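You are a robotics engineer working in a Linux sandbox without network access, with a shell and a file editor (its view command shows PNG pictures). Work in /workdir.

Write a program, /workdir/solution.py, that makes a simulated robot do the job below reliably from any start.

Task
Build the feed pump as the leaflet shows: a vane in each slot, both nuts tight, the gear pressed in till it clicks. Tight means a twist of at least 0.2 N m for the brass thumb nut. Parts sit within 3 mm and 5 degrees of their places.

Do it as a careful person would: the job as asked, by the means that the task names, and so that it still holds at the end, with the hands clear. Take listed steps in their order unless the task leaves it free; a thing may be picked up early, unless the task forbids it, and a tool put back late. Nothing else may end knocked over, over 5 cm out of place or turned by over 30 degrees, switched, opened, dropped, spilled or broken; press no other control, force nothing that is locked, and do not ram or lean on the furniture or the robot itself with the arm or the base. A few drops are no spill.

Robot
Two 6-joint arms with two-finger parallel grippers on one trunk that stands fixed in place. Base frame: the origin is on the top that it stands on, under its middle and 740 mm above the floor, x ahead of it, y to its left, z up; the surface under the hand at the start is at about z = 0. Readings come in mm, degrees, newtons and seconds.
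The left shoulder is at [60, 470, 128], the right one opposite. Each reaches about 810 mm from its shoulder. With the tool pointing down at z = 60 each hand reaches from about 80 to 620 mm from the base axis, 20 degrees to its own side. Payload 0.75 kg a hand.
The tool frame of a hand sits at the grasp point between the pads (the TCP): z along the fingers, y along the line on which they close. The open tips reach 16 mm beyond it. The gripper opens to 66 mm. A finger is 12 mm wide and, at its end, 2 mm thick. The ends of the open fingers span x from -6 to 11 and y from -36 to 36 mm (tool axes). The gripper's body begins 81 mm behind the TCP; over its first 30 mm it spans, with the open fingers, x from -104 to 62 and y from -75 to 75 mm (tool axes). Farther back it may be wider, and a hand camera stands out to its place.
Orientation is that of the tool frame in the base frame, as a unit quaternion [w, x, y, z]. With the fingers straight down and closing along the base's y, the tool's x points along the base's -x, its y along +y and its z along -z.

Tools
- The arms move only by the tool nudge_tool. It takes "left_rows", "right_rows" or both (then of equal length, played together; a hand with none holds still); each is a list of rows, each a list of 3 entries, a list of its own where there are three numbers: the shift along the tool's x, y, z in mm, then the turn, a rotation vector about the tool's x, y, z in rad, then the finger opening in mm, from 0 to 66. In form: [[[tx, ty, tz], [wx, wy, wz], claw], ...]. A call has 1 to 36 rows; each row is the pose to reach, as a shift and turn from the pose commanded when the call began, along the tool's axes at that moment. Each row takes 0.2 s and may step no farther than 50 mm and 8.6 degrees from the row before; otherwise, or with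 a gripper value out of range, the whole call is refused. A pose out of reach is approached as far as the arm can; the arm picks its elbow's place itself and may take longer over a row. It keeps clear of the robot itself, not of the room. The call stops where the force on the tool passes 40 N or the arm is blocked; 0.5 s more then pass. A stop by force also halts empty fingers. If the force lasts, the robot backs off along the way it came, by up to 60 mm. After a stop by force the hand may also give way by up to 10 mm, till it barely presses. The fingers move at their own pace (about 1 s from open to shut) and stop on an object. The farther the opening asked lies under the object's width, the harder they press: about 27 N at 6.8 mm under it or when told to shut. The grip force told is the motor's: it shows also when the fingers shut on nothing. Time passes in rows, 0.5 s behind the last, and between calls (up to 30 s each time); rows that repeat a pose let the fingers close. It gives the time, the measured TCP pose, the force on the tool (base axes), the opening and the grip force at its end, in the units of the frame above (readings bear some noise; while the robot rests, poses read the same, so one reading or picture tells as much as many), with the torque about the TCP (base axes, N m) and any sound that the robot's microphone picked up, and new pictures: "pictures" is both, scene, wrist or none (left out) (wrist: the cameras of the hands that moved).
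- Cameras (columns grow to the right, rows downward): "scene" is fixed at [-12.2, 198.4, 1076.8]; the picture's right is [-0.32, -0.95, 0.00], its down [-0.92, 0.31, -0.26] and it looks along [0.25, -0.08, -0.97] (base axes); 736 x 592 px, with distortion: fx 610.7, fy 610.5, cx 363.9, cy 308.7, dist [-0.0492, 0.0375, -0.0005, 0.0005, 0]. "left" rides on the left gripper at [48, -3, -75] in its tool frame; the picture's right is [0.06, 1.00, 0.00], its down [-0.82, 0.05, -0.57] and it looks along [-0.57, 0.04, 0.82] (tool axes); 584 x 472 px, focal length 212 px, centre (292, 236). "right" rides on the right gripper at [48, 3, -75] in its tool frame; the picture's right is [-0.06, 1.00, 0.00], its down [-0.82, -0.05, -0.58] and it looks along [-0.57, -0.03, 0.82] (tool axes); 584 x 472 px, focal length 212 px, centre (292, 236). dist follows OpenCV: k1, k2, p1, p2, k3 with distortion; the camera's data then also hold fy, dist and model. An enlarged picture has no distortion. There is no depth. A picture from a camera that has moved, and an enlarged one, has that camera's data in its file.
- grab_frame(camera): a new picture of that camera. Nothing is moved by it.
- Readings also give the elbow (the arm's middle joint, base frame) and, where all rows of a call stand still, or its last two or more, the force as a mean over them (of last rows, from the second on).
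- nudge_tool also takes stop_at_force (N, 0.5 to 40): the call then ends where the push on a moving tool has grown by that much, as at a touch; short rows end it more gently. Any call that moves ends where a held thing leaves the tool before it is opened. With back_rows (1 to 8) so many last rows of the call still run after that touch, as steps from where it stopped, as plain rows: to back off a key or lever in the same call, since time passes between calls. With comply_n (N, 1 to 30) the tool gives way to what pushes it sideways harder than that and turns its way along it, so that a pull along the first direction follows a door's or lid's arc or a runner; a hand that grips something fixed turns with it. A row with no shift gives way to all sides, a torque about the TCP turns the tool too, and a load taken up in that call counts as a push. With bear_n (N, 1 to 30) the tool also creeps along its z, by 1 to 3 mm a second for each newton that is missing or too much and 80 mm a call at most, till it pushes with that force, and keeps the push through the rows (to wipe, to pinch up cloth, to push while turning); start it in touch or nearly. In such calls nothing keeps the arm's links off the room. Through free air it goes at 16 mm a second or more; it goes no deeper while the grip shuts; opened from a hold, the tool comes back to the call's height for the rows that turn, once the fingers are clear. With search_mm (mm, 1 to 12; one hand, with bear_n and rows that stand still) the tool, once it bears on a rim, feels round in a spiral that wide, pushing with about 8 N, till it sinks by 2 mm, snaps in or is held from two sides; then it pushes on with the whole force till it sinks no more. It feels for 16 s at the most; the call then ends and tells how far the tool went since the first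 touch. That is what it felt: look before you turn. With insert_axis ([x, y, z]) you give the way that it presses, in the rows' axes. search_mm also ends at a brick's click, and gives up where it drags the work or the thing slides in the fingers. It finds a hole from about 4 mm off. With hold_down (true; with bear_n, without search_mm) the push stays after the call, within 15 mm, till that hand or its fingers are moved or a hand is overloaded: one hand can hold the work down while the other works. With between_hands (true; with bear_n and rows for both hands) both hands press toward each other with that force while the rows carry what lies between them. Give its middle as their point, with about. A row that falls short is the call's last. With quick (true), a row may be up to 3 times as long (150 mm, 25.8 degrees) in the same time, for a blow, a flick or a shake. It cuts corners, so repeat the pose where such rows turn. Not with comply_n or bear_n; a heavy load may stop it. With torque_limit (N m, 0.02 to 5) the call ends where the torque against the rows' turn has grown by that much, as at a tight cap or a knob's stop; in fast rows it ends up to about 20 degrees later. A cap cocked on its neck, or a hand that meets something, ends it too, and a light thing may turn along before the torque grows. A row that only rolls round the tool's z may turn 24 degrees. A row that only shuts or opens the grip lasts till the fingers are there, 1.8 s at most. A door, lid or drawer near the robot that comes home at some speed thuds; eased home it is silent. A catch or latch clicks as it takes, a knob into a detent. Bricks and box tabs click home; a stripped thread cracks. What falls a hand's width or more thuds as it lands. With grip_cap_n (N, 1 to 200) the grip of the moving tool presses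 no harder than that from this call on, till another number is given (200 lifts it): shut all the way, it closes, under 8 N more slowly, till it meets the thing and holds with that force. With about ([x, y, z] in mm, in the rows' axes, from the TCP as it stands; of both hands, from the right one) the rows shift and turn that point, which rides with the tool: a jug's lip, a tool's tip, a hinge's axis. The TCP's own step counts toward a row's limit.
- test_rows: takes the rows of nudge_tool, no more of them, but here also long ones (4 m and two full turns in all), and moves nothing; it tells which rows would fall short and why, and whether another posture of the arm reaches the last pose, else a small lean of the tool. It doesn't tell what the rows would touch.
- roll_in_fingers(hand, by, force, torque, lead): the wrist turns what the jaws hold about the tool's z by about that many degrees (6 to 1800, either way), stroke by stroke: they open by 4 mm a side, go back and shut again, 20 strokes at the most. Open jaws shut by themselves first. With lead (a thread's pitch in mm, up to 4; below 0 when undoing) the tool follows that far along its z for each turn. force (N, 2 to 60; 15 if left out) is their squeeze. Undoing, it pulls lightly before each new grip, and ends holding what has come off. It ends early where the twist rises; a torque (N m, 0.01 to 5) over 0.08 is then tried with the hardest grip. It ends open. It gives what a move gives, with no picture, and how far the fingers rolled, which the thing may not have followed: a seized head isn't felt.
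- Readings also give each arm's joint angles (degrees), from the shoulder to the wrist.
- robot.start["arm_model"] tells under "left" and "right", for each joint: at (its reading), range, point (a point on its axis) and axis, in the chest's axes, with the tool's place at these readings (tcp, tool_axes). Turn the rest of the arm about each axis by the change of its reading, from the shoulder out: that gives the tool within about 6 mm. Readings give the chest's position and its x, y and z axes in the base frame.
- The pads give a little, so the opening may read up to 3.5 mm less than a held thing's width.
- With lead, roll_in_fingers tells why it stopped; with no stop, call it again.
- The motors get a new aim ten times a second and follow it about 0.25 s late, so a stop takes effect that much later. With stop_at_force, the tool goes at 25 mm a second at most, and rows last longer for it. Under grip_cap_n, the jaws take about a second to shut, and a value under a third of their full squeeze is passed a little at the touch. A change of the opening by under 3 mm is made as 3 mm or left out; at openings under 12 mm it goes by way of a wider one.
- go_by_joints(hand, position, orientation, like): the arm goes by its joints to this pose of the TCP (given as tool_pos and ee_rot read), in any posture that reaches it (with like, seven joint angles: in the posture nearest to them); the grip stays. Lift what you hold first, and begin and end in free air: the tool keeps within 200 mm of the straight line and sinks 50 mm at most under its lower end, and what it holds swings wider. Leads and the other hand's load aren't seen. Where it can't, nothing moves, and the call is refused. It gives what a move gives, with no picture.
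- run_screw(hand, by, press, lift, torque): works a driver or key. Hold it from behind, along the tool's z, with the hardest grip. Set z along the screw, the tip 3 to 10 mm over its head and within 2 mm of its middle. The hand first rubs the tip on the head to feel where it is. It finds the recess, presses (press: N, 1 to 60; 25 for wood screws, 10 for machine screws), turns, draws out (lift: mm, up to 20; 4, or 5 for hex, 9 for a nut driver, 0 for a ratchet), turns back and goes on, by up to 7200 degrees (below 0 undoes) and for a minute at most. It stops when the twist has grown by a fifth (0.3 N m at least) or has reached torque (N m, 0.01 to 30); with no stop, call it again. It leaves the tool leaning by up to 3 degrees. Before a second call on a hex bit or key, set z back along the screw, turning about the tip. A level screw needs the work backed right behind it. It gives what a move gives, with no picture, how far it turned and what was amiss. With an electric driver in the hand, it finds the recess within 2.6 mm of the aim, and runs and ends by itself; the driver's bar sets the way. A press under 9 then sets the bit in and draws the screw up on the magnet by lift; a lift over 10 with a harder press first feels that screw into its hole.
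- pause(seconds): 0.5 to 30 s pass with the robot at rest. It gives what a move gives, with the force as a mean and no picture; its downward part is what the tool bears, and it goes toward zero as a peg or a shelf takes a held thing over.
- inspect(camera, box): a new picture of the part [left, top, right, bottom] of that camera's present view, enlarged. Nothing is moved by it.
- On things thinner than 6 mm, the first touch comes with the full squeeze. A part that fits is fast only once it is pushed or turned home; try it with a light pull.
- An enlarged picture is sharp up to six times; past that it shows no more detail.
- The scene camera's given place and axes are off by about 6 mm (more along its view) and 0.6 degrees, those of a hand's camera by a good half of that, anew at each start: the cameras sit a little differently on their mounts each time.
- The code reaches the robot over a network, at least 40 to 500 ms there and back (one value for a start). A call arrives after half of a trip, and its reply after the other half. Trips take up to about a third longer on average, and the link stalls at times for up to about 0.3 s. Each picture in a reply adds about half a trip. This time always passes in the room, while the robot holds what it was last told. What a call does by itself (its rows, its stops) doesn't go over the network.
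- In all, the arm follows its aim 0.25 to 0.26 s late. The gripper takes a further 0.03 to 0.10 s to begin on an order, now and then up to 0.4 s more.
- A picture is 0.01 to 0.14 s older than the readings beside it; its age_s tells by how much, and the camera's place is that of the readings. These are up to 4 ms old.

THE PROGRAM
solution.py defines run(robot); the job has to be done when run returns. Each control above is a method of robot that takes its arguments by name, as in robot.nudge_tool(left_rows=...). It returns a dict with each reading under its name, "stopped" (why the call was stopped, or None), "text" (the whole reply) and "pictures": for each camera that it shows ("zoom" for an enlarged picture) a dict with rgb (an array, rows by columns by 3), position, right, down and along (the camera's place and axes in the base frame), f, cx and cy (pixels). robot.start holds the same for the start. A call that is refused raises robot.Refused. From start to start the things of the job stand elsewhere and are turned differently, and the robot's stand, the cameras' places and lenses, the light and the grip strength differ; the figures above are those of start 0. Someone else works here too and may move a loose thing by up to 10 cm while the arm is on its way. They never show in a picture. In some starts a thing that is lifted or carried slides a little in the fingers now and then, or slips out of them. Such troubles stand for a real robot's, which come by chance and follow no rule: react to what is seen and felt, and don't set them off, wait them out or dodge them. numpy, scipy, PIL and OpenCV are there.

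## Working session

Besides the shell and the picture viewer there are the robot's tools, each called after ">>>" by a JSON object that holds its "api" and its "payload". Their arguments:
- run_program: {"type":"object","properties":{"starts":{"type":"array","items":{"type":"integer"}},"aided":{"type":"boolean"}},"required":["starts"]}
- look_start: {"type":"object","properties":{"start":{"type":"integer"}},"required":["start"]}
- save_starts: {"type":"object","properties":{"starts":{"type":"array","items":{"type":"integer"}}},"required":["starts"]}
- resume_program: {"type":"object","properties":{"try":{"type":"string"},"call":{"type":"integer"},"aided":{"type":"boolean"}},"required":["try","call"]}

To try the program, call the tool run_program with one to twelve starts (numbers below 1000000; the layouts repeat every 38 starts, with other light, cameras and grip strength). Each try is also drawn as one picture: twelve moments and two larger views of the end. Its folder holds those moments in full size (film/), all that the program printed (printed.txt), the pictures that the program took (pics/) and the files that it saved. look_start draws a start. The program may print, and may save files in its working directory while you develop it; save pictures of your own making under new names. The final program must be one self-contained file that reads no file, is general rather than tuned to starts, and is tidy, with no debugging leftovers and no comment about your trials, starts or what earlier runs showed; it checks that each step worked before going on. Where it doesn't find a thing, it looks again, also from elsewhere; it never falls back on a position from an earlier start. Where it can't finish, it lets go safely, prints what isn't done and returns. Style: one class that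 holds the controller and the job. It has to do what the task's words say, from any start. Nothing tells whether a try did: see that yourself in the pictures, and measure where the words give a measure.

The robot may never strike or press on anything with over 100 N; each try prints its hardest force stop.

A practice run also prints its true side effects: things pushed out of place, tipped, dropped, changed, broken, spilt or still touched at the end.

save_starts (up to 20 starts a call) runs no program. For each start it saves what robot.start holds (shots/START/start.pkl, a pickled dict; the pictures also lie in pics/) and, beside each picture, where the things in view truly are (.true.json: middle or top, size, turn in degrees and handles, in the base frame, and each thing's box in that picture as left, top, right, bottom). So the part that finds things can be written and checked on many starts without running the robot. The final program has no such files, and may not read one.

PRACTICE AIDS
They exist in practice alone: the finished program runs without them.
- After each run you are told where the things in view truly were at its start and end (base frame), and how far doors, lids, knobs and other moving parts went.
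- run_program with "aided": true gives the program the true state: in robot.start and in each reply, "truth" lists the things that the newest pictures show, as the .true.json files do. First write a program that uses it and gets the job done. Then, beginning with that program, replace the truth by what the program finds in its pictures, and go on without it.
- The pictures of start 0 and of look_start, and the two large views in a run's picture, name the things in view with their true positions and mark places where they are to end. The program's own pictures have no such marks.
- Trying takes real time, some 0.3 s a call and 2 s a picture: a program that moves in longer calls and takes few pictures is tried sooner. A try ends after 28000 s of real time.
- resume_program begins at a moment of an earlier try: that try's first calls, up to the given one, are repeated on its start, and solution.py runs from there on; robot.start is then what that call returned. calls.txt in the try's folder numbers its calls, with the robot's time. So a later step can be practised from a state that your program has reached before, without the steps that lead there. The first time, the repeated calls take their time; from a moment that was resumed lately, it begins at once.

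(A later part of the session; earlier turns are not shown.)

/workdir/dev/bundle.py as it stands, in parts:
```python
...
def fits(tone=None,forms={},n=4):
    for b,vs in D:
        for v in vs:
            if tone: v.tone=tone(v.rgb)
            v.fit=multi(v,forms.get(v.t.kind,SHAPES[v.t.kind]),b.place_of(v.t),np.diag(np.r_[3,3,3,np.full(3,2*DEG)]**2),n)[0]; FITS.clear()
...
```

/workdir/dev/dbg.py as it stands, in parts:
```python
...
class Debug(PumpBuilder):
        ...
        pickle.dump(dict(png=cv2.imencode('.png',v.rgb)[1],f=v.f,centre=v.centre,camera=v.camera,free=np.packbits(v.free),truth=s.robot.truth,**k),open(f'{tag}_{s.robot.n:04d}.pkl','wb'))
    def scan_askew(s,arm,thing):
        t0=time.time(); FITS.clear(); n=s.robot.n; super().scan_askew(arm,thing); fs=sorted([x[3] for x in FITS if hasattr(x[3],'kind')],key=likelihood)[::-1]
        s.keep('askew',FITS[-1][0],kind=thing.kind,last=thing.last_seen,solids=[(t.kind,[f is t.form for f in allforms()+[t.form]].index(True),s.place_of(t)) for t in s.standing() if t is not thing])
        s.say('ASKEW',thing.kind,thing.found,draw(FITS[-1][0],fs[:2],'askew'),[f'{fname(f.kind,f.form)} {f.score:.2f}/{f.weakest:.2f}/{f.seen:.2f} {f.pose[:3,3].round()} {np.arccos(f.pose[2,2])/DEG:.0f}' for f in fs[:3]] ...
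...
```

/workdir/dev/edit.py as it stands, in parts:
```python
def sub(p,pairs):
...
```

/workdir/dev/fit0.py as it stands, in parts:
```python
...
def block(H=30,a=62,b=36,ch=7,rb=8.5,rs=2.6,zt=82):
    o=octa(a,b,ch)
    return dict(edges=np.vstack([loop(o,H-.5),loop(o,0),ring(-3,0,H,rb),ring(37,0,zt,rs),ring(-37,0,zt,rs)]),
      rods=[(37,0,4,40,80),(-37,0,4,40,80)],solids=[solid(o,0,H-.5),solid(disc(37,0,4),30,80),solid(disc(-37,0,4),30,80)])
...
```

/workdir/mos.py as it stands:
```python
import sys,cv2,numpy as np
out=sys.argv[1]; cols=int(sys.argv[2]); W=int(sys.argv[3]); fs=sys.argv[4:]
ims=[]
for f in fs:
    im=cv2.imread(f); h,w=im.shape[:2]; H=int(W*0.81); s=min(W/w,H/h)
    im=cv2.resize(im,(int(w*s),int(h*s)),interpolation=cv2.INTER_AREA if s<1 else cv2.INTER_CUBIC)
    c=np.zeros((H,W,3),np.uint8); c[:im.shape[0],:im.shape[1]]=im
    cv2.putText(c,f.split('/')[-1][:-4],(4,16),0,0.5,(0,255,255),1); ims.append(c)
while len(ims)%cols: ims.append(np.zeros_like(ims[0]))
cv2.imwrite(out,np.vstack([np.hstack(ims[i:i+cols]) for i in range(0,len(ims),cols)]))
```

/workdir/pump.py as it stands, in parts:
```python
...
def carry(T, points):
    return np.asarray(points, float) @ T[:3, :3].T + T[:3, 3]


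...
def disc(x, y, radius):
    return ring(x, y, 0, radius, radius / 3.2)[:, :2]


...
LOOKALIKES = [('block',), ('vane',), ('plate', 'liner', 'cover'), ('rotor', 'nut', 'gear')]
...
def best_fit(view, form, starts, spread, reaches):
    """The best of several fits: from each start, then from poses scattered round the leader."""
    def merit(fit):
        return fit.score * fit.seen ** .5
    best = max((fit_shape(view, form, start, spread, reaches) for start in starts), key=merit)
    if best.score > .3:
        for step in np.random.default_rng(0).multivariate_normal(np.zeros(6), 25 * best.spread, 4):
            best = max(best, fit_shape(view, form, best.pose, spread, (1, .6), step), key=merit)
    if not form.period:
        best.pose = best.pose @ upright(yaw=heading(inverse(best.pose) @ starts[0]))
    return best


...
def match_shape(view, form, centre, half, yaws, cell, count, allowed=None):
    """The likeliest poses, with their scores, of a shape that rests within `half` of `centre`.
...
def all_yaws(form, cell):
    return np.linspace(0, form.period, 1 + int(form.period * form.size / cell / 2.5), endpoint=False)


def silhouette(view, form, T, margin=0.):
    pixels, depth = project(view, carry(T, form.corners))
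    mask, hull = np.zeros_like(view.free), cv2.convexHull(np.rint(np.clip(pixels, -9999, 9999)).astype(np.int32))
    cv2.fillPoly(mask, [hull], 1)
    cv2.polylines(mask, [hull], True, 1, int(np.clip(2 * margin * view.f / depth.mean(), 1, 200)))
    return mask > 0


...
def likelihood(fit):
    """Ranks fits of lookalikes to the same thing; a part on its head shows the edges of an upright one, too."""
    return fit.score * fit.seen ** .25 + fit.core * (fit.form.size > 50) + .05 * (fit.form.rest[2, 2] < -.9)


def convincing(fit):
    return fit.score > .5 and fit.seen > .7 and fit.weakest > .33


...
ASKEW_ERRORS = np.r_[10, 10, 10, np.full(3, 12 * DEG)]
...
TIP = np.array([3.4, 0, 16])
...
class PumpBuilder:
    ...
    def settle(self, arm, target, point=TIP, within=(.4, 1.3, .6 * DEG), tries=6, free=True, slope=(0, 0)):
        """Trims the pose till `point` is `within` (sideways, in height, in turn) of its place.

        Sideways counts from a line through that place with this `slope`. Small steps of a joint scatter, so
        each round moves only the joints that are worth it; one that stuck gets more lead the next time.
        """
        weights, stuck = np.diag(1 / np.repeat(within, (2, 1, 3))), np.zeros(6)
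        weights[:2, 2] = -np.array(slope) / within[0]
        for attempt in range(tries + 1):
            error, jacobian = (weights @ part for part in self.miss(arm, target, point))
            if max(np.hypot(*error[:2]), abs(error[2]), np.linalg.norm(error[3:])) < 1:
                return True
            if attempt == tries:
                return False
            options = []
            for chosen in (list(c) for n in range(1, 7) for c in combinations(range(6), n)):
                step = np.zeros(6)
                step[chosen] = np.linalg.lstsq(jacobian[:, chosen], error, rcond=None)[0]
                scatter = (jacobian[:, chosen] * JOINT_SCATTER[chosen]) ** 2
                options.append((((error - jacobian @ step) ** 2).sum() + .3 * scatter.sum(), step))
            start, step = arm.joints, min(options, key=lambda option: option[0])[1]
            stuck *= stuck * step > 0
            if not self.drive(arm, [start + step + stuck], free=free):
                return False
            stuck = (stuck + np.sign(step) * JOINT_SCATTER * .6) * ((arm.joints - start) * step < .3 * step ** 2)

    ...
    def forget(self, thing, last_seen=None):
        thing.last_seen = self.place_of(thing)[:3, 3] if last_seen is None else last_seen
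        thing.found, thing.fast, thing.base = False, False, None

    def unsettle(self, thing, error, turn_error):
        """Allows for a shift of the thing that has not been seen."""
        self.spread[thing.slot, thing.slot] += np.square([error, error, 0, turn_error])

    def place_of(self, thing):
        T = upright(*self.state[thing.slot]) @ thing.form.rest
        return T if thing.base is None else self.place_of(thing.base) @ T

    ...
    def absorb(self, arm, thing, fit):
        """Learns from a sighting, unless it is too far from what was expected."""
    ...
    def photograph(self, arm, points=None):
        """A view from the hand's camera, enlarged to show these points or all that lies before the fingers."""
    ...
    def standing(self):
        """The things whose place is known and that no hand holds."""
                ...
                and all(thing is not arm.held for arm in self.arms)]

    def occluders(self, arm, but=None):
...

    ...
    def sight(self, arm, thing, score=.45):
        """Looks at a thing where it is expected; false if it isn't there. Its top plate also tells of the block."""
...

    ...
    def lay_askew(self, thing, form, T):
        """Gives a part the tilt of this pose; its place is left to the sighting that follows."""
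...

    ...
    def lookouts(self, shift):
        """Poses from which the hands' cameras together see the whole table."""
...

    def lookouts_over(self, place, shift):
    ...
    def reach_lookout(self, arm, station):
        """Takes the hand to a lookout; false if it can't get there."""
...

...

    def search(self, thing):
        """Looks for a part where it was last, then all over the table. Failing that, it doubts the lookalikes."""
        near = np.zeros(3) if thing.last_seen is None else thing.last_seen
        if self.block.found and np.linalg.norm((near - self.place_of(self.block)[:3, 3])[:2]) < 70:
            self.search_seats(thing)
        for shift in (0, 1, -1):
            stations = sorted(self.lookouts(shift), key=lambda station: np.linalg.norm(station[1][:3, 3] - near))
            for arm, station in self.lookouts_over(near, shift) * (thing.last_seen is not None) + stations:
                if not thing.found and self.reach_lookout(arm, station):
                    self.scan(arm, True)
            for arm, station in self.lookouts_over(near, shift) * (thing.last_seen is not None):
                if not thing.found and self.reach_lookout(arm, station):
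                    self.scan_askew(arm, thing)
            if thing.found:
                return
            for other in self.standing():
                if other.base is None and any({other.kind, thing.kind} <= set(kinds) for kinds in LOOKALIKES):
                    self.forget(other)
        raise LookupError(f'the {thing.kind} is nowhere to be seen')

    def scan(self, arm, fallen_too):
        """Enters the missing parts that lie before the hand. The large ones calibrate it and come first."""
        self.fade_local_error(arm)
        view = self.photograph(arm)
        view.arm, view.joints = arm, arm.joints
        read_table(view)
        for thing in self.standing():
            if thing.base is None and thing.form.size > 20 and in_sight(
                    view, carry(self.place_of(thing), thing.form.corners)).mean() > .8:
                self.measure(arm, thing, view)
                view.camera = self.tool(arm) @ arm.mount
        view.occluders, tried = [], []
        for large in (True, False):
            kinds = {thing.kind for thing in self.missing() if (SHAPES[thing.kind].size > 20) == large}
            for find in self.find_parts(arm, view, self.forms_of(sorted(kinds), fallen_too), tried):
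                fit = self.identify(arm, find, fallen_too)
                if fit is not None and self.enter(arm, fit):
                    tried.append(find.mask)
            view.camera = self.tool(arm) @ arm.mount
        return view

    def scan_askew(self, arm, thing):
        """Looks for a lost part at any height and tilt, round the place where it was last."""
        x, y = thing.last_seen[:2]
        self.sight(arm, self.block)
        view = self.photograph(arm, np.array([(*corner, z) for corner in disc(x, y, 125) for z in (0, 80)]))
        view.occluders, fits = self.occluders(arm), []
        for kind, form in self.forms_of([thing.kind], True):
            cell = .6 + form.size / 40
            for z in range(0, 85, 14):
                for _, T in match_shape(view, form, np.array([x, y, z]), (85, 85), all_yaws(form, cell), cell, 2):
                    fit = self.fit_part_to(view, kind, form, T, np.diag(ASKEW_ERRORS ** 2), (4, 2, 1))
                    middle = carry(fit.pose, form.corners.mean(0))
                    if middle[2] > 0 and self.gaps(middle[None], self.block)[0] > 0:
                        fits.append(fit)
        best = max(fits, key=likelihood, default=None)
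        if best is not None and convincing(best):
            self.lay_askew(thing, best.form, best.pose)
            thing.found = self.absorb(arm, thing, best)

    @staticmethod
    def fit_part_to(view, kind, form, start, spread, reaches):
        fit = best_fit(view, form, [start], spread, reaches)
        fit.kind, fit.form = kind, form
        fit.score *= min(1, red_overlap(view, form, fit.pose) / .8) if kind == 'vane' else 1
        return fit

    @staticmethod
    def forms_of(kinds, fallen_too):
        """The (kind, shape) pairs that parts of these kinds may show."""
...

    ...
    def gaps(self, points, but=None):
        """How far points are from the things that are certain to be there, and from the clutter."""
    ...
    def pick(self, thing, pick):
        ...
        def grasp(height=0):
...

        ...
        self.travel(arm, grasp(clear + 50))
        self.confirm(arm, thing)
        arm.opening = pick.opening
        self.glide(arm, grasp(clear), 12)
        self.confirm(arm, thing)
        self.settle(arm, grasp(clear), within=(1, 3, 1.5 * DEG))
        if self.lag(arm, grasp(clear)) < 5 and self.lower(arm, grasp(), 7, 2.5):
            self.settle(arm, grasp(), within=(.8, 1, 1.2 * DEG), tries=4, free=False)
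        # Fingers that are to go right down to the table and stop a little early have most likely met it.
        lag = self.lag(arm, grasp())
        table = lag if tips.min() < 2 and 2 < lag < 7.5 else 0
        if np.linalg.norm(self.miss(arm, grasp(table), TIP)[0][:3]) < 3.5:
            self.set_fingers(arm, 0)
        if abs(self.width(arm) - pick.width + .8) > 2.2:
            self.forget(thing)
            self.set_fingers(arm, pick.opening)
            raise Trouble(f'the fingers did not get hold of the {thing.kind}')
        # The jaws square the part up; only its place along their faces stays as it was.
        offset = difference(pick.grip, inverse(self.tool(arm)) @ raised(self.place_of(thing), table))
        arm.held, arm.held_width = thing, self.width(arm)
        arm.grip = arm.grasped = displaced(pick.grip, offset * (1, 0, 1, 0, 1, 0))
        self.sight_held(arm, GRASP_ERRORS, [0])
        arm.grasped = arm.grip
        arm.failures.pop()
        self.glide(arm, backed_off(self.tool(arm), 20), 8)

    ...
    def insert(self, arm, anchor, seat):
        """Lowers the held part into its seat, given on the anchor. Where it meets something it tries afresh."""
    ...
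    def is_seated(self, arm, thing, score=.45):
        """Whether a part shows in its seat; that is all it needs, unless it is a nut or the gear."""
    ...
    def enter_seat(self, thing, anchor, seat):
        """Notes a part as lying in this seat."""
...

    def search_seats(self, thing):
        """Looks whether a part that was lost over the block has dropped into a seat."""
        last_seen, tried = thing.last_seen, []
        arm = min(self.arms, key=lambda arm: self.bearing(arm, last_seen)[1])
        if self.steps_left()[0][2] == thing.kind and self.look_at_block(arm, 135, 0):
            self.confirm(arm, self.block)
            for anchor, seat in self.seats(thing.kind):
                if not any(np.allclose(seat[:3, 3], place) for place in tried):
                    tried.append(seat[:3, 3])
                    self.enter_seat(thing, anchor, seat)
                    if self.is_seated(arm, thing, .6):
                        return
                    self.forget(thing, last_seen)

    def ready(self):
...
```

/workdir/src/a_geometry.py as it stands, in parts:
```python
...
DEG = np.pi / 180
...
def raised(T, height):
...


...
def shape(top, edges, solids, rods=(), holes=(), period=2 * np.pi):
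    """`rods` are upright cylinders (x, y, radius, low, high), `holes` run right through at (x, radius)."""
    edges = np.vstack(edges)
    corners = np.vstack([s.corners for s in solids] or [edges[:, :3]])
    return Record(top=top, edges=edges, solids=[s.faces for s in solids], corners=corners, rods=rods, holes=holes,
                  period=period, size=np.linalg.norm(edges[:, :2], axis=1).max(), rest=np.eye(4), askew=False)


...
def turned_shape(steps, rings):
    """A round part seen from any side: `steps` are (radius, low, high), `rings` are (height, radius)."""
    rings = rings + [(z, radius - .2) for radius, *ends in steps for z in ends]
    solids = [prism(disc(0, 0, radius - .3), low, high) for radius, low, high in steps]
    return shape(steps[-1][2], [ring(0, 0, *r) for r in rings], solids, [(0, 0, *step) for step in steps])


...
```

```bash
cd /workdir; cat > /tmp/e1.py <<'EOF'
import sys; sys.path.insert(0,'dev')
from edit import sub
sub('src/a_geometry.py',[
("""                  period=period, size=np.linalg.norm(edges[:, :2], axis=1).max(), rest=np.eye(4), askew=False)
""","""                  period=period, round=not period, size=np.linalg.norm(edges[:, :2], axis=1).max(), rest=np.eye(4),
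                  askew=False)
"""),
("[(0, 0, *step) for step in steps])","[(0, 0, *step) for step in steps], period=0)"),
])
sub('src/b_vision.py',[
("""    if not form.period:
        best.pose""","""    if form.round:
        best.pose"""),
])
sub('src/c_arm.py',[
("""            stuck *= stuck * step > 0
""","""            step /= max(1, np.abs(step).max() / (5 * DEG))
            stuck *= stuck * step > 0
"""),
])
sub('src/d_survey.py',[
("""        view.occluders, fits = self.occluders(arm), []
""","""        view.occluders, fits = self.occluders(arm), []
        for twin in self.standing():
            if twin.kind == thing.kind:
                view.free[silhouette(view, twin.form, self.place_of(twin), 2)] = 0
"""),
])
sub('src/f_job.py',[
("""        # Fingers that are to go right down to the table and stop a little early have most likely met it.
        lag = self.lag(arm, grasp())
        table = lag if tips.min() < 2 and 2 < lag < 7.5 else 0
""","""        # Fingers that are to go right down to the part's support and stop a little early have most likely met it.
        lag = self.lag(arm, grasp())
        early = lag if abs(tips.min() - top.min()) < 2 and 2 < lag < 7.5 else 0
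"""),
("grasp(table), TIP)","grasp(early), TIP)"),
("raised(self.place_of(thing), table))","raised(self.place_of(thing), early))"),
("""                    self.enter_seat(thing, anchor, seat)
                    if self.is_seated(arm, thing, .6):
""","""                    self.enter_seat(thing, anchor, seat)
                    if thing.kind == 'rotor':
                        self.unsettle(thing, 1, 15 * DEG)
                    if self.is_seated(arm, thing, .6):
"""),
])
EOF
python /tmp/e1.py; bash dev/build.sh; awk 'length>120' pump.py; grep -n "turned_shape" -A5 src/a_geometry.py | head -12; python dev/lg.py 049_start155 236 245 | cut -c1-200; python dev/lg.py 049_start155 1163 1172 | cut -c1-200; grep -n CHECKPOINT runs/049_start155/log.txt | head -20;  grep -n CHECKPOINT runs/049_start164/log.txt | tail -12; cat dev/exp_res.py
```

```text
181:def turned_shape(steps, rings):
182-    """A round part seen from any side: `steps` are (radius, low, high), `rings` are (height, radius)."""
183-    rings = rings + [(z, radius - .2) for radius, *ends in steps for z in ends]
184-    solids = [prism(disc(0, 0, radius - .3), low, high) for radius, low, high in steps]
185-    return shape(steps[-1][2], [ring(0, 0, *r) for r in rings], solids, [(0, 0, *step) for step in steps], period=0)
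186-
--
218:    'rotor': (turned_shape([(7, 0, 20), (21, 20, 39)], [(39, 6.2)]), 55),
219:    'gear': (turned_shape([(5, 1, 28), (17.1, 28, 40)], [(0, 4), (40, 11.8), (42, 7)]), 65),
220:    'nut': (turned_shape([(8.1, 0, 4.2), (12.5, 5, 15)], [(0, 4.95), (15, 4.95)]), 46),
221-}
222-FALLEN = {kind: [fallen(form, slant), fallen(form, 90), fallen(form, 180, period=0)]
[236] TROUBLE RuntimeError('the rotor slipped out') 
[236] CHECKPOINT 05 
[237] STEP fit_part rotor 
[240] sight l liner True #111 score 0.68 seen 0.81 inn [ 0.24 0.41 -1. -0.48 0.86 -0.02] at [ 0.6 -0.1 37. 180. ] 
[240] sight l block True #112 score 0.68 seen 0.76 inn [-0.36 -0.26 0.23 -0.01 -0.08 -0.04] at [253. 146.4 -0. -90.1] 
[241] sight l rotor False #113 score 0.56 seen 0.98 inn None at [-3. 0. 17. -0.] 
[241] seated rotor False 
[243] sight l block True #114 score 0.70 seen 0.89 inn [ 0.57 -0.37 0.46 0.48 -0.47 0.23] at [253. 146.4 -0. -90.1] 
[243] finds l #115 ['rotor~1 0.65 a0.43'] 
[244] ident rotor -> None #116 ['rotor~1 0.70/0.22', 'gear~1 0.49/0.14', 'nut~0 0.29/0.21'] seen 0.97 [206. -6. 2.] 
[1163] TROUBLE RuntimeError('the fingers did not get hold of the rotor') 
[1163] CHECKPOINT 11 
[1166] STEP fit_part rotor 
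[1170] sight l liner True #759 score 0.68 seen 0.80 inn [-0.01 -0.41 -0.5 -0.53 0.7 0.38] at [ 0.3 0.2 36.7 180.1] 
[1170] sight l block True #760 score 0.70 seen 0.76 inn [-0.08 0.22 0.32 0.05 -0.08 -0.13] at [255. 146.6 -0. -89.9] 
[1171] sight l rotor True #761 score 0.83 seen 0.99 inn [-0.38 -0.15 0.16 0.01 0.24 12.45] at [-2.9 -0.2 17. 12.3] 
[1171] seated rotor True 
[1171] CHECKPOINT 12 
[1171] STEP fit_part vane 
[1171] PLAN vane left cost 0.9 pick 0.2 lean 0 open 21 from [353. 303. 0.] direct 0.5s 
57:[63 t88 r91] CHECKPOINT 01
82:[108 t164 r155] CHECKPOINT 02
94:[122 t190 r175] CHECKPOINT 03
159:[223 t378 r330] CHECKPOINT 04
171:[236 t399 r346] CHECKPOINT 05
251:[348 t606 r604] CHECKPOINT 06
337:[464 t818 r866] CHECKPOINT 07
616:[798 t1343 r1444] CHECKPOINT 08
697:[910 t1548 r1655] CHECKPOINT 09
782:[1035 t1803 r1922] CHECKPOINT 10
875:[1163 t2052 r2202] CHECKPOINT 11
881:[1171 t2069 r2213] CHECKPOINT 12
903:[1199 t2109 r2249] CHECKPOINT 13
925:[1228 t2149 r2282] CHECKPOINT 14
939:[1252 t2195 r2312] CHECKPOINT 15
966:[1285 t2245 r2348] CHECKPOINT 16
978:[1298 t2267 r2361] CHECKPOINT 17
1023:[1378 t2443 r2455] CHECKPOINT 18
1069:[1453 t2590 r2538] CHECKPOINT 19
1108:[1518 t2720 r2610] CHECKPOINT 20
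289:[359 t611 r547] CHECKPOINT 10
296:[365 t626 r562] CHECKPOINT 11
328:[406 t685 r643] CHECKPOINT 12
446:[542 t956 r1191] CHECKPOINT 13
459:[559 t991 r1214] CHECKPOINT 14
540:[669 t1207 r1397] CHECKPOINT 15
633:[797 t1483 r1641] CHECKPOINT 16
720:[919 t1766 r1896] CHECKPOINT 17
809:[1042 t2001 r2173] CHECKPOINT 18
897:[1157 t2206 r2363] CHECKPOINT 19
904:[1163 t2213 r2367] CHECKPOINT 20
1106:[1417 t2713 r2730] CHECKPOINT 21
import sys; sys.path.insert(0,'/workdir/dev')
from dbg import *
import glob
def find(robot):
    for f in sorted(glob.glob('/workdir/runs/04[3-9]_*/cp_*.pkl')+glob.glob('/workdir/runs/0[5-9]*/cp_*.pkl')):
        d=pickle.load(open(f,'rb'))[3]
        if abs(d['reply']['t']-robot.start['t'])<3 and all(np.abs(np.subtract(d['reply'][k],robot.start[k])).max()<1.5 for k in('left_tool_pos','right_tool_pos')): return f
def run(robot):
    f=find(robot); print(f)
    b=Debug.resumed(robot,f); b.limit=700
    for t in b.things: t.form.__dict__.setdefault('askew',False)
    for a in b.arms: a.in_step=False
    try: b.work(); print('built')
    except LookupError as e: print('gave up',e)
    except Exception: log(traceback.format_exc()); raise
    b.attempt(b.finish); b.say('END')
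```

```bash
cd /workdir; cat > /tmp/e1.py <<'EOF'
import sys; sys.path.insert(0,'dev')
from edit import sub
sub('src/b_vision.py',[
("""    if form.round:
        best.pose""","""    if not form.period or form.round and form.askew:
        best.pose"""),
])
sub('src/d_survey.py',[
(("    def search(self, thing):","    def scan(self, arm, fallen_too):"),
'''    def search(self, thing):
        """Looks for a part where it was last, then all over the table. Failing that, it doubts the lookalikes."""
        near = np.zeros(3) if thing.last_seen is None else thing.last_seen
        if self.block.found and np.linalg.norm((near - self.place_of(self.block)[:3, 3])[:2]) < 70:
            self.search_seats(thing)
        for shift, around in ((0, []), (1, disc(0, 0, 150)[::3]), (-1, disc(0, 0, 290)[::2])):
            places = [] if thing.last_seen is None else [near[:2], *(near[:2] + step for step in around)]
            stations = sorted(self.lookouts(shift), key=lambda station: np.linalg.norm(station[1][:3, 3] - near))
            for arm, station in self.lookouts_over(near, shift) * bool(places) + stations:
                if not thing.found and self.reach_lookout(arm, station):
                    self.scan(arm, True)
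            for place in places:
                for arm, station in self.lookouts_over(place, shift):
                    if not thing.found and self.reach_lookout(arm, station):
                        self.scan_askew(arm, thing, *place)
            if thing.found:
                return
            for other in self.standing():
                if other.base is None and any({other.kind, thing.kind} <= set(kinds) for kinds in LOOKALIKES):
                    self.forget(other)
        raise LookupError(f'the {thing.kind} is nowhere to be seen')

'''),
(("    def scan_askew(self, arm, thing):","    @staticmethod\n    def fit_part_to"),
'''    def scan_askew(self, arm, thing, x, y):
        """Looks round a place for a lost part at any height and tilt."""
        self.sight(arm, self.block)
        view = self.photograph(arm, np.array([(*corner, z) for corner in disc(x, y, 125) for z in (0, 80)]))
        view.occluders, fits = self.occluders(arm), []
        for twin in self.standing():
            if twin.kind == thing.kind:
                view.free[silhouette(view, twin.form, self.place_of(twin), 2)] = 0
        for kind, form in self.forms_of([thing.kind], True):
            cell = .6 + form.size / 40
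            for z in range(0, 85, 14):
                for _, T in match_shape(view, form, np.array([x, y, z]), (85, 85), all_yaws(form, cell), cell, 2):
                    fit = self.fit_part_to(view, kind, form, T, np.diag(ASKEW_ERRORS ** 2), (4, 2, 1))
                    middle = carry(fit.pose, form.corners.mean(0))
                    if convincing(fit) and middle[2] > 0 and self.gaps(middle[None], self.block)[0] > 0:
                        fits.append(fit)
        if fits:
            best = max(fits, key=lambda fit: likelihood(fit) + fit.weakest / 2)
            self.lay_askew(thing, best.form, best.pose)
            thing.found = self.absorb(arm, thing, best)

'''),
])
EOF
python /tmp/e1.py; bash dev/build.sh; sed -i 's/def scan_askew(s,arm,thing):/def scan_askew(s,arm,thing,*xy):/; s/super().scan_askew(arm,thing);/super().scan_askew(arm,thing,*xy);/; s/last=thing.last_seen,/last=np.r_[xy,0],/' dev/dbg.py; cat dev/edit.py; grep -n "def search" -A26 pump.py | head -60; awk 'length>120' pump.py; python dev/names.py pump dbg | grep -v -E "top|unused local"; python dev/lg.py 049_start155 560 568 | cut -c1-250
```

```text
def sub(p,pairs):
    p='/workdir/'+p; s=open(p).read()
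    for a,b in pairs:
        if isinstance(a,tuple):
            i=s.index(a[0]); a=s[i:s.index(a[1],i) if a[1] else None]
        assert a in s,a
        s=s.replace(a,b)
    open(p,'w').write(s)
1196:    def search(self, thing):
1197-        """Looks for a part where it was last, then all over the table. Failing that, it doubts the lookalikes."""
1198-        near = np.zeros(3) if thing.last_seen is None else thing.last_seen
1199-        if self.block.found and np.linalg.norm((near - self.place_of(self.block)[:3, 3])[:2]) < 70:
1200-            self.search_seats(thing)
1201-        for shift, around in ((0, []), (1, disc(0, 0, 150)[::3]), (-1, disc(0, 0, 290)[::2])):
1202-            places = [] if thing.last_seen is None else [near[:2], *(near[:2] + step for step in around)]
1203-            stations = sorted(self.lookouts(shift), key=lambda station: np.linalg.norm(station[1][:3, 3] - near))
1204-            for arm, station in self.lookouts_over(near, shift) * bool(places) + stations:
1205-                if not thing.found and self.reach_lookout(arm, station):
1206-                    self.scan(arm, True)
1207-            for place in places:
1208-                for arm, station in self.lookouts_over(place, shift):
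1209-                    if not thing.found and self.reach_lookout(arm, station):
1210-                        self.scan_askew(arm, thing, *place)
1211-            if thing.found:
1212-                return
1213-            for other in self.standing():
1214-                if other.base is None and any({other.kind, thing.kind} <= set(kinds) for kinds in LOOKALIKES):
1215-                    self.forget(other)
1216-        raise LookupError(f'the {thing.kind} is nowhere to be seen')
1217-
1218-    def scan(self, arm, fallen_too):
1219-        """Enters the missing parts that lie before the hand. The large ones calibrate it and come first."""
1220-        self.fade_local_error(arm)
1221-        view = self.photograph(arm)
1222-        view.arm, view.joints = arm, arm.joints
--
1776:    def search_seats(self, thing):
1777-        """Looks whether a part that was lost over the block has dropped into a seat."""
1778-        last_seen, tried = thing.last_seen, []
1779-        arm = min(self.arms, key=lambda arm: self.bearing(arm, last_seen)[1])
1780-        if self.steps_left()[0][2] == thing.kind and self.look_at_block(arm, 135, 0):
1781-            self.confirm(arm, self.block)
1782-            for anchor, seat in self.seats(thing.kind):
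1783-                if not any(np.allclose(seat[:3, 3], place) for place in tried):
1784-                    tried.append(seat[:3, 3])
1785-                    self.enter_seat(thing, anchor, seat)
1786-                    if thing.kind == 'rotor':
1787-                        self.unsettle(thing, 1, 15 * DEG)
1788-                    if self.is_seated(arm, thing, .6):
1789-                        return
1790-                    self.forget(thing, last_seen)
1791-
1792-    def ready(self):
1793-        """Empties and lifts both hands, and makes sure of the block."""
1794-        for arm in self.arms:
1795-            self.withdraw(arm)
1796-            if arm.held is not None:
1797-                self.set_aside(arm)
1798-        if not self.block.found:
1799-            self.search(self.block)
1800-
1801-    def fit_part(self, kind):
1802-        """Makes the next move with a part of this kind: into its seat, or to where it can be taken better."""
[560] finds r #327 ['rotor~1 0.52 a0.50'] 
[561] ident rotor -> None #328 ['nut~1 0.34/0.09', 'rotor~1 0.30/0.04', 'gear~1 0.24/0.03'] seen 1.00 [ 278. -509. 10.] 
[563] finds r #329 [] 
[566] sight l liner True #330 score 0.71 seen 0.78 inn [-0.01 -0.26 -1.45 -1.1 1.44 -0.14] at [ 0.4 0.3 36.8 179.9] 
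[566] sight l block True #331 score 0.78 seen 0.91 inn [-0.07 0.02 0.64 0.01 -0.03 0.07] at [254.7 147.2 -0. -89.9] 
[567] ASKEW rotor False #332 ['rotor 0.73/0.67/1.00 [261. 150. 16.] 9', 'rotor 0.73/0.67/1.00 [262. 153. 19.] 11', 'rotor 0.72/0.66/1.00 [262. 150. 17.] 10'] 8s 
```

```bash
cd /workdir; sed -i "s/b.limit=700/b.limit=time.time()-T0+LIMIT/; s/t.form.__dict__.setdefault('askew',False)/t.form.__dict__.setdefault('round',t.kind in('nut','gear'))/; s/^import glob/import glob\nLIMIT=150/" dev/exp_res.py; cp dev/exp_res.py solution.py
```

```text
(no output)
```

>>> {"api": "resume_program", "payload": {"try": "049_start155", "call": 236}}

```text
start 155: the program ran to its end; ended at 645 s after 159 calls; force stops 0; side effects: none; picture: runs/050_start155/film.png
truly, at the start (base frame, mm): feed pump block middle [250.0, 150.0, 41.0], turned -90.0 degrees; bronze wear plate middle [290.0, 357.0, 15.0], turned -81.0 degrees; pump liner middle [356.0, 125.0, 10.0], turned 28.0 degrees; pump rotor middle [164.0, 111.0, 20.0], turned -139.0 degrees; pump vane middle [137.0, 49.0, 10.0], turned 5.0 degrees; pump vane middle [110.0, 22.0, 10.0], turned 79.0 degrees; pump vane middle [347.0, 306.0, 10.0], turned 31.0 degrees; pump vane middle [102.0, -124.0, 10.0], turned 134.0 degrees; pump cover middle [163.0, 351.0, 5.0], turned 118.0 degrees; brass thumb nut middle [165.0, 240.0, 8.0], turned -41.0 degrees; brass thumb nut middle [417.0, -98.0, 8.0], turned 34.0 degrees; drive gear middle [70.0, 86.0, 21.0], turned 17.0 degrees; leaflet middle [519.0, -650.0, 133.0], turned -90.0 degrees; plate rest middle [290.0, 357.0, 6.0], turned -81.0 degrees; leaflet middle [560.0, 203.0, 133.0], turned -86.0 degrees
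truly, at the end (base frame, mm): feed pump block middle [250.0, 150.0, 41.0], turned -90.0 degrees; bronze wear plate middle [251.0, 149.0, 35.0], turned -90.0 degrees; pump liner middle [250.0, 150.0, 47.0], turned -90.0 degrees; pump rotor middle [250.0, 153.0, 37.0], turned -77.0 degrees; pump vane middle [247.0, 167.0, 47.0], turned -77.0 degrees; pump vane middle [376.0, 114.0, 10.0], turned 30.0 degrees; pump vane middle [253.0, 138.0, 47.0], turned -77.0 degrees; pump vane middle [265.0, 156.0, 47.0], turned -168.0 degrees; pump cover middle [163.0, 351.0, 5.0], turned 118.0 degrees; brass thumb nut middle [165.0, 240.0, 8.0], turned -41.0 degrees; brass thumb nut middle [417.0, -98.0, 8.0], turned 34.0 degrees; drive gear middle [70.0, 86.0, 21.0], turned 17.0 degrees; sooty nozzle middle [225.0, -650.0, 121.0], turned -90.0 degrees; scrap tray middle [225.0, -465.0, 13.0], turned -90.0 degrees; leaflet middle [519.0, -650.0, 133.0], turned -90.0 degrees; plate rest middle [290.0, 357.0, 6.0], turned -81.0 degrees
/workdir/runs/049_start155/cp_05.pkl
gave up the practice time is over
```

```bash
cd /workdir; grep -E "TROUBLE|PLAN|ASKEW|seated|sight l rotor" runs/050_start155/log.txt | head -12 | cut -c1-200; sed -i "s/^LIMIT=150/LIMIT=1300/" dev/exp_res.py; cp dev/exp_res.py solution.py
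```

```text
[241 t405 r187] sight l rotor True #113 score 0.82 seen 0.99 inn [ 0.12 -0.4   0.14 -0.24  0.07 12.56] at [-2.8  0.2 17.  12.6]
[241 t405 r187] seated rotor True
[241 t405 r187] PLAN vane left cost 1.1 pick 0.2 lean 0 open 21 from [351. 303.   0.] direct 0.4s
[256 t430 r202] sight l rotor True #120 score 0.83 seen 0.97 inn [-0.65 -0.46  0.25 -0.74  0.53 -0.27] at [-2.8  0.1 17.  12.5]
[258 t432 r204] sight l rotor True #121 score 0.82 seen 0.92 inn [-0.28 -0.07  0.41 -0.27  0.41  0.23] at [-2.8  0.1 17.  12.5]
[270 t446 r214] seated vane True
[270 t446 r214] PLAN vane left cost 1.3 pick 0.5 lean 0 open 21 from [139.  46.   0.] direct 0.3s
[286 t471 r229] sight l rotor True #130 score 0.85 seen 0.30 inn [-0.05 -0.71  2.4  -2.04 -0.65  0.14] at [-2.9  0.1 17.1 12.6]
[288 t473 r231] sight l rotor True #131 score 0.83 seen 0.28 inn [ 0.07 -0.91  1.89 -2.1  -0.58  0.03] at [-2.9  0.  17.1 12.6]
[298 t485 r243] sight l rotor True #133 score 0.79 seen 0.25 inn [-0.04  0.02 -0.31 -0.32  0.03  0.33] at [-3.1  0.  17.1 12.8]
[300 t487 r245] sight l rotor True #134 score 0.83 seen 0.28 inn [ 0.07 -0.89  1.24 -1.44 -0.48 -0.22] at [-3.1 -0.1 17.1 12.8]
[310 t499 r257] seated vane True
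```

>>> {"api": "resume_program", "payload": {"try": "049_start164", "call": 559}}

```text
start 164: the program ran to its end; ended at 2715 s after 814 calls; force stops 0; side effects: none; picture: runs/051_start164/film.png
truly, at the start (base frame, mm): feed pump block middle [301.0, 25.0, 41.0], turned -84.0 degrees; bronze wear plate middle [402.0, 268.0, 15.0], turned -69.0 degrees; pump liner middle [117.0, 131.0, 10.0], turned -180.0 degrees; pump rotor middle [194.0, -187.0, 20.0], turned 172.0 degrees; pump vane middle [400.0, -36.0, 10.0], turned -33.0 degrees; pump vane middle [421.0, 57.0, 10.0], turned -145.0 degrees; pump vane middle [347.0, 130.0, 10.0], turned -1.0 degrees; pump vane middle [221.0, 20.0, 10.0], turned 42.0 degrees; pump cover middle [266.0, 314.0, 5.0], turned 74.0 degrees; brass thumb nut middle [292.0, 226.0, 8.0], turned 108.0 degrees; brass thumb nut middle [366.0, -287.0, 8.0], turned -112.0 degrees; drive gear middle [442.0, -263.0, 21.0], turned 179.0 degrees; shaft rack middle [370.0, -150.0, 13.0], turned -90.0 degrees; vane rack middle [290.0, -150.0, 6.0], turned -90.0 degrees; plate rest middle [402.0, 268.0, 6.0], turned -69.0 degrees; leaflet middle [588.0, 47.0, 133.0], turned -85.0 degrees
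truly, at the end (base frame, mm): feed pump block middle [301.0, 26.0, 41.0], turned -84.0 degrees; bronze wear plate middle [302.0, 26.0, 35.0], turned -84.0 degrees; pump liner middle [302.0, 26.0, 47.0], turned 96.0 degrees; pump rotor middle [301.0, 29.0, 37.0], turned -176.0 degrees; pump vane middle [286.0, 28.0, 47.0], turned -176.0 degrees; pump vane middle [317.0, 31.0, 47.0], turned 7.0 degrees; pump vane middle [302.0, 15.0, 47.0], turned -83.0 degrees; pump cover middle [301.0, 26.0, 62.0], turned -84.0 degrees; brass thumb nut middle [401.0, 277.0, 15.0], turned 46.0 degrees; brass thumb nut middle [305.0, -11.0, 74.0], turned -173.0 degrees; drive gear middle [442.0, -263.0, 21.0], turned 179.0 degrees; scrap tray middle [275.0, -565.0, 13.0], turned -90.0 degrees; vane rack middle [290.0, -150.0, 6.0], turned -90.0 degrees; shaft rack middle [370.0, -150.0, 13.0], turned -90.0 degrees
/workdir/runs/049_start164/cp_14.pkl
Setback: the nut is not where it was
Setback: the fingers did not get hold of the nut
Setback: the fingers did not get hold of the nut
Setback: the fingers did not get hold of the nut
Setback: the nut is not where it was
Setback: the fingers did not get hold of the nut
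gave up the practice time is over
```

```bash
cd /workdir; grep -E "TROUBLE|PLAN|ASKEW" runs/051_start164/log.txt | cut -c1-250; grep -E "ident.* \[ ?(39|40|41)[0-9]\. +2[6-9][0-9]\." runs/051_start164/log.txt | head -5 | cut -c1-220
```

```text
[667 t1192 r876] ASKEW nut True #269 ['nut~1 0.73/0.39/1.00 [265.  49. 117.] 87', 'nut~1 0.70/0.44/1.00 [265.  49. 118.] 90', 'nut~1 0.69/0.32/1.00 [265.  45. 124.] 87'] 8s
[667 t1192 r879] PLAN nut@ left cost 9.2 pick 5.6 lean 46 open 42 from [265.  49. 117.] ('spot', array([150.,  52.,   0.]), np.float64(1.0)) 2.9s
[670 t1208 r885] TROUBLE RuntimeError('the nut is not where it was')
[777 t1419 r1054] ASKEW nut True #347 ['nut~1 0.72/0.52/1.00 [284.  21.  74.] 97', 'nut~1 0.62/0.19/0.92 [260.  -2.  46.] 84', 'nut~2 0.50/0.41/1.00 [273. -33.  94.] 149'] 9s
[777 t1419 r1072] PLAN nut@ left cost 90.0 pick 0.0 lean 0 open 32 from [284.  21.  74.] ('spot', array([203., 223.,  15.]), np.float64(-0.12)) 17.5s
[790 t1465 r1092] TROUBLE RuntimeError('the fingers did not get hold of the nut')
[897 t1674 r1247] ASKEW nut True #422 ['nut~1 0.69/0.39/1.00 [283.  21.  81.] 97', 'nut~1 0.67/0.33/1.00 [283.  20.  79.] 97', 'nut~0 0.56/0.44/1.00 [271. -63.  50.] 49'] 9s
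[897 t1674 r1264] PLAN nut@ left cost 90.3 pick 0.3 lean 0 open 42 from [283.  21.  81.] ('spot', array([201., 215.,  15.]), np.float64(-0.12)) 16.7s
[909 t1720 r1285] TROUBLE RuntimeError('the fingers did not get hold of the nut')
[1020 t1934 r1447] ASKEW nut True #503 ['nut~1 0.77/0.45/1.00 [281.  39.  83.] 97', 'nut~1 0.76/0.37/1.00 [281.  38.  83.] 97', 'nut~1 0.72/0.28/1.00 [282.  28.  80.] 97'] 9s
[1020 t1934 r1465] PLAN nut@ left cost 90.0 pick 0.0 lean 0 open 32 from [281.  39.  83.] ('spot', array([203., 223.,  14.]), np.float64(-0.12)) 17.9s
[1032 t1980 r1482] TROUBLE RuntimeError('the fingers did not get hold of the nut')
[1143 t2194 r1646] ASKEW nut False #582 ['nut~1 0.67/0.24/1.00 [278.   5.  75.] 96', 'nut~1 0.64/0.30/1.00 [259.   1.  72.] 82', 'nut~1 0.62/0.28/1.00 [258.   3.  78.] 82'] 8s
[1147 t2212 r1661] ASKEW nut False #585 ['nut~1 0.50/0.19/1.00 [252.  45.  50.] 74', 'nut~1 0.58/0.21/0.43 [255.  69.  12.] 70', 'nut~1 0.47/0.32/1.00 [278.  33.  80.] 89'] 9s
[1251 t2443 r1845] ASKEW nut True #659 ['nut~1 0.74/0.26/1.00 [291. -48.  71.] 88', 'nut~1 0.74/0.34/1.00 [291. -46.  68.] 88', 'nut~1 0.73/0.36/1.00 [291. -43.  73.] 88'] 10s
[1251 t2443 r1849] PLAN nut@ left cost 8.1 pick 4.4 lean 46 open 42 from [291. -43.  73.] ('spot', array([150.,  52.,   0.]), np.float64(1.0)) 4.3s
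[1254 t2460 r1857] TROUBLE RuntimeError('the nut is not where it was')
[1357 t2656 r2013] ASKEW nut True #736 ['nut~1 0.81/0.33/1.00 [291. -97.  51.] 98', 'nut~1 0.81/0.36/1.00 [291. -96.  48.] 98', 'nut~1 0.78/0.17/1.00 [291. -99.  51.] 98'] 9s
[1357 t2656 r2033] PLAN nut@ right cost 90.1 pick 0.1 lean 0 open 33 from [291. -96.  48.] ('spot', array([ 167., -107.,   15.]), np.float64(-0.14)) 19.3s
[1369 t2705 r2050] TROUBLE RuntimeError('the fingers did not get hold of the nut')
[573 t1015 r726]   ident nut -> nut~0 #204 ['nut~0 0.76/0.58', 'nut 0.47/0.39', 'nut~2 0.40/0.33'] seen 1.00 [392. 278.  12.]
[583 t1037 r742]   ident nut -> None #212 ['gear~1 0.50/0.27', 'gear~0 0.41/0.31', 'rotor~1 0.40/0.36'] seen 1.00 [390. 267.  36.]
[634 t1127 r826]   ident nut -> None #249 ['gear~1 0.60/0.26', 'nut~1 0.30/0.24', 'rotor~2 0.24/0.14'] seen 1.00 [406. 277.  18.]
[644 t1148 r840]   ident nut -> nut~0 #255 ['nut~0 0.72/0.44', 'nut~1 0.45/0.28', 'rotor~1 0.44/0.34'] seen 1.00 [392. 284.  12.]
[770 t1404 r1038]   ident nut -> nut~0 #342 ['nut~0 0.71/0.47', 'nut~2 0.27/0.24', 'nut 0.31/0.25'] seen 1.00 [392. 284.  12.]
```

```bash
cd /workdir/runs/051_start164; python ../../mos.py /tmp/m.png 3 520 f269_askew.jpg f347_askew.jpg f503_askew.jpg f736_askew.jpg f204_id.jpg f255_id.jpg && echo ok
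```

```text
ok
```

```bash
cd /workdir && ls src src_046 dev runs | head -150 && wc -l pump.py src/*.py
```

```text
dev:
__pycache__
a_flip.py
a_picks.py
an1.py
an2.py
an3.py
an4.py
arm0.py
build.sh
bundle.py
calfit.py
dbg.py
drv.py
edit.py
exp_dips.py
exp_drop.py
exp_full.py
exp_mast.py
exp_res.py
exp_stack.py
exp_survey.py
exp_toss.py
exp_twist.py
exp_wring.py
fit0.py
kin.py
lg.py
mk_flip.py
mk_held.py
mock.py
mod0.py
names.py
o_flip.py
o_gear.py
plays.py
plot.py
replay.py
res.py
shapes.py
slips.py
summ.py
sv.py
t_cover.py
t_det.py
t_flip.py
t_held.py
t_ident.py
t_mask.py
t_plan.py
tw.py
util.py
v_flip.py

runs:
002_start1
004_start1
005_start1
006_start17
007_start1
008_start1
008_start39
009_start1
010_start1
010_start11
010_start30
010_start37
011_start1
011_start39
012_start1
013_start1
013_start21
013_start29
013_start32
014_start1
014_start32
015_start1
015_start32
016_start1
016_start32
017_start1
017_start21
017_start32
018_start1
018_start32
019_start1
019_start32
020_start70
021_start70
022_start70
023_start70
024_start40
025_start40
026_start41
026_start43
026_start44
026_start46
026_start48
026_start52
026_start56
026_start59
026_start63
026_start66
026_start71
027_start48
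028_start48
029_start39
029_start48
029_start59
029_start72
030_start48
031_start48
032_start48
032_start77
032_start78
032_start84
032_start87
032_start95
033_start95
034_start84
035_start77
036_start104
036_start110
036_start111
036_start113
036_start77
036_start78
036_start81
036_start85
036_start92
036_start94
036_start97
036_start99
037_start77
038_start77
039_start114
039_start115
039_start116
039_start118
039_start119
039_start121
039_start126
039_start127
039_start129
039_start134
039_start136
039_start138
040_start115
040_start116
040_start119
  1956 pump.py
   315 src/a_geometry.py
   306 src/b_vision.py
   539 src/c_arm.py
   234 src/d_survey.py
   169 src/e_plan.py
   393 src/f_job.py
  3912 total
```

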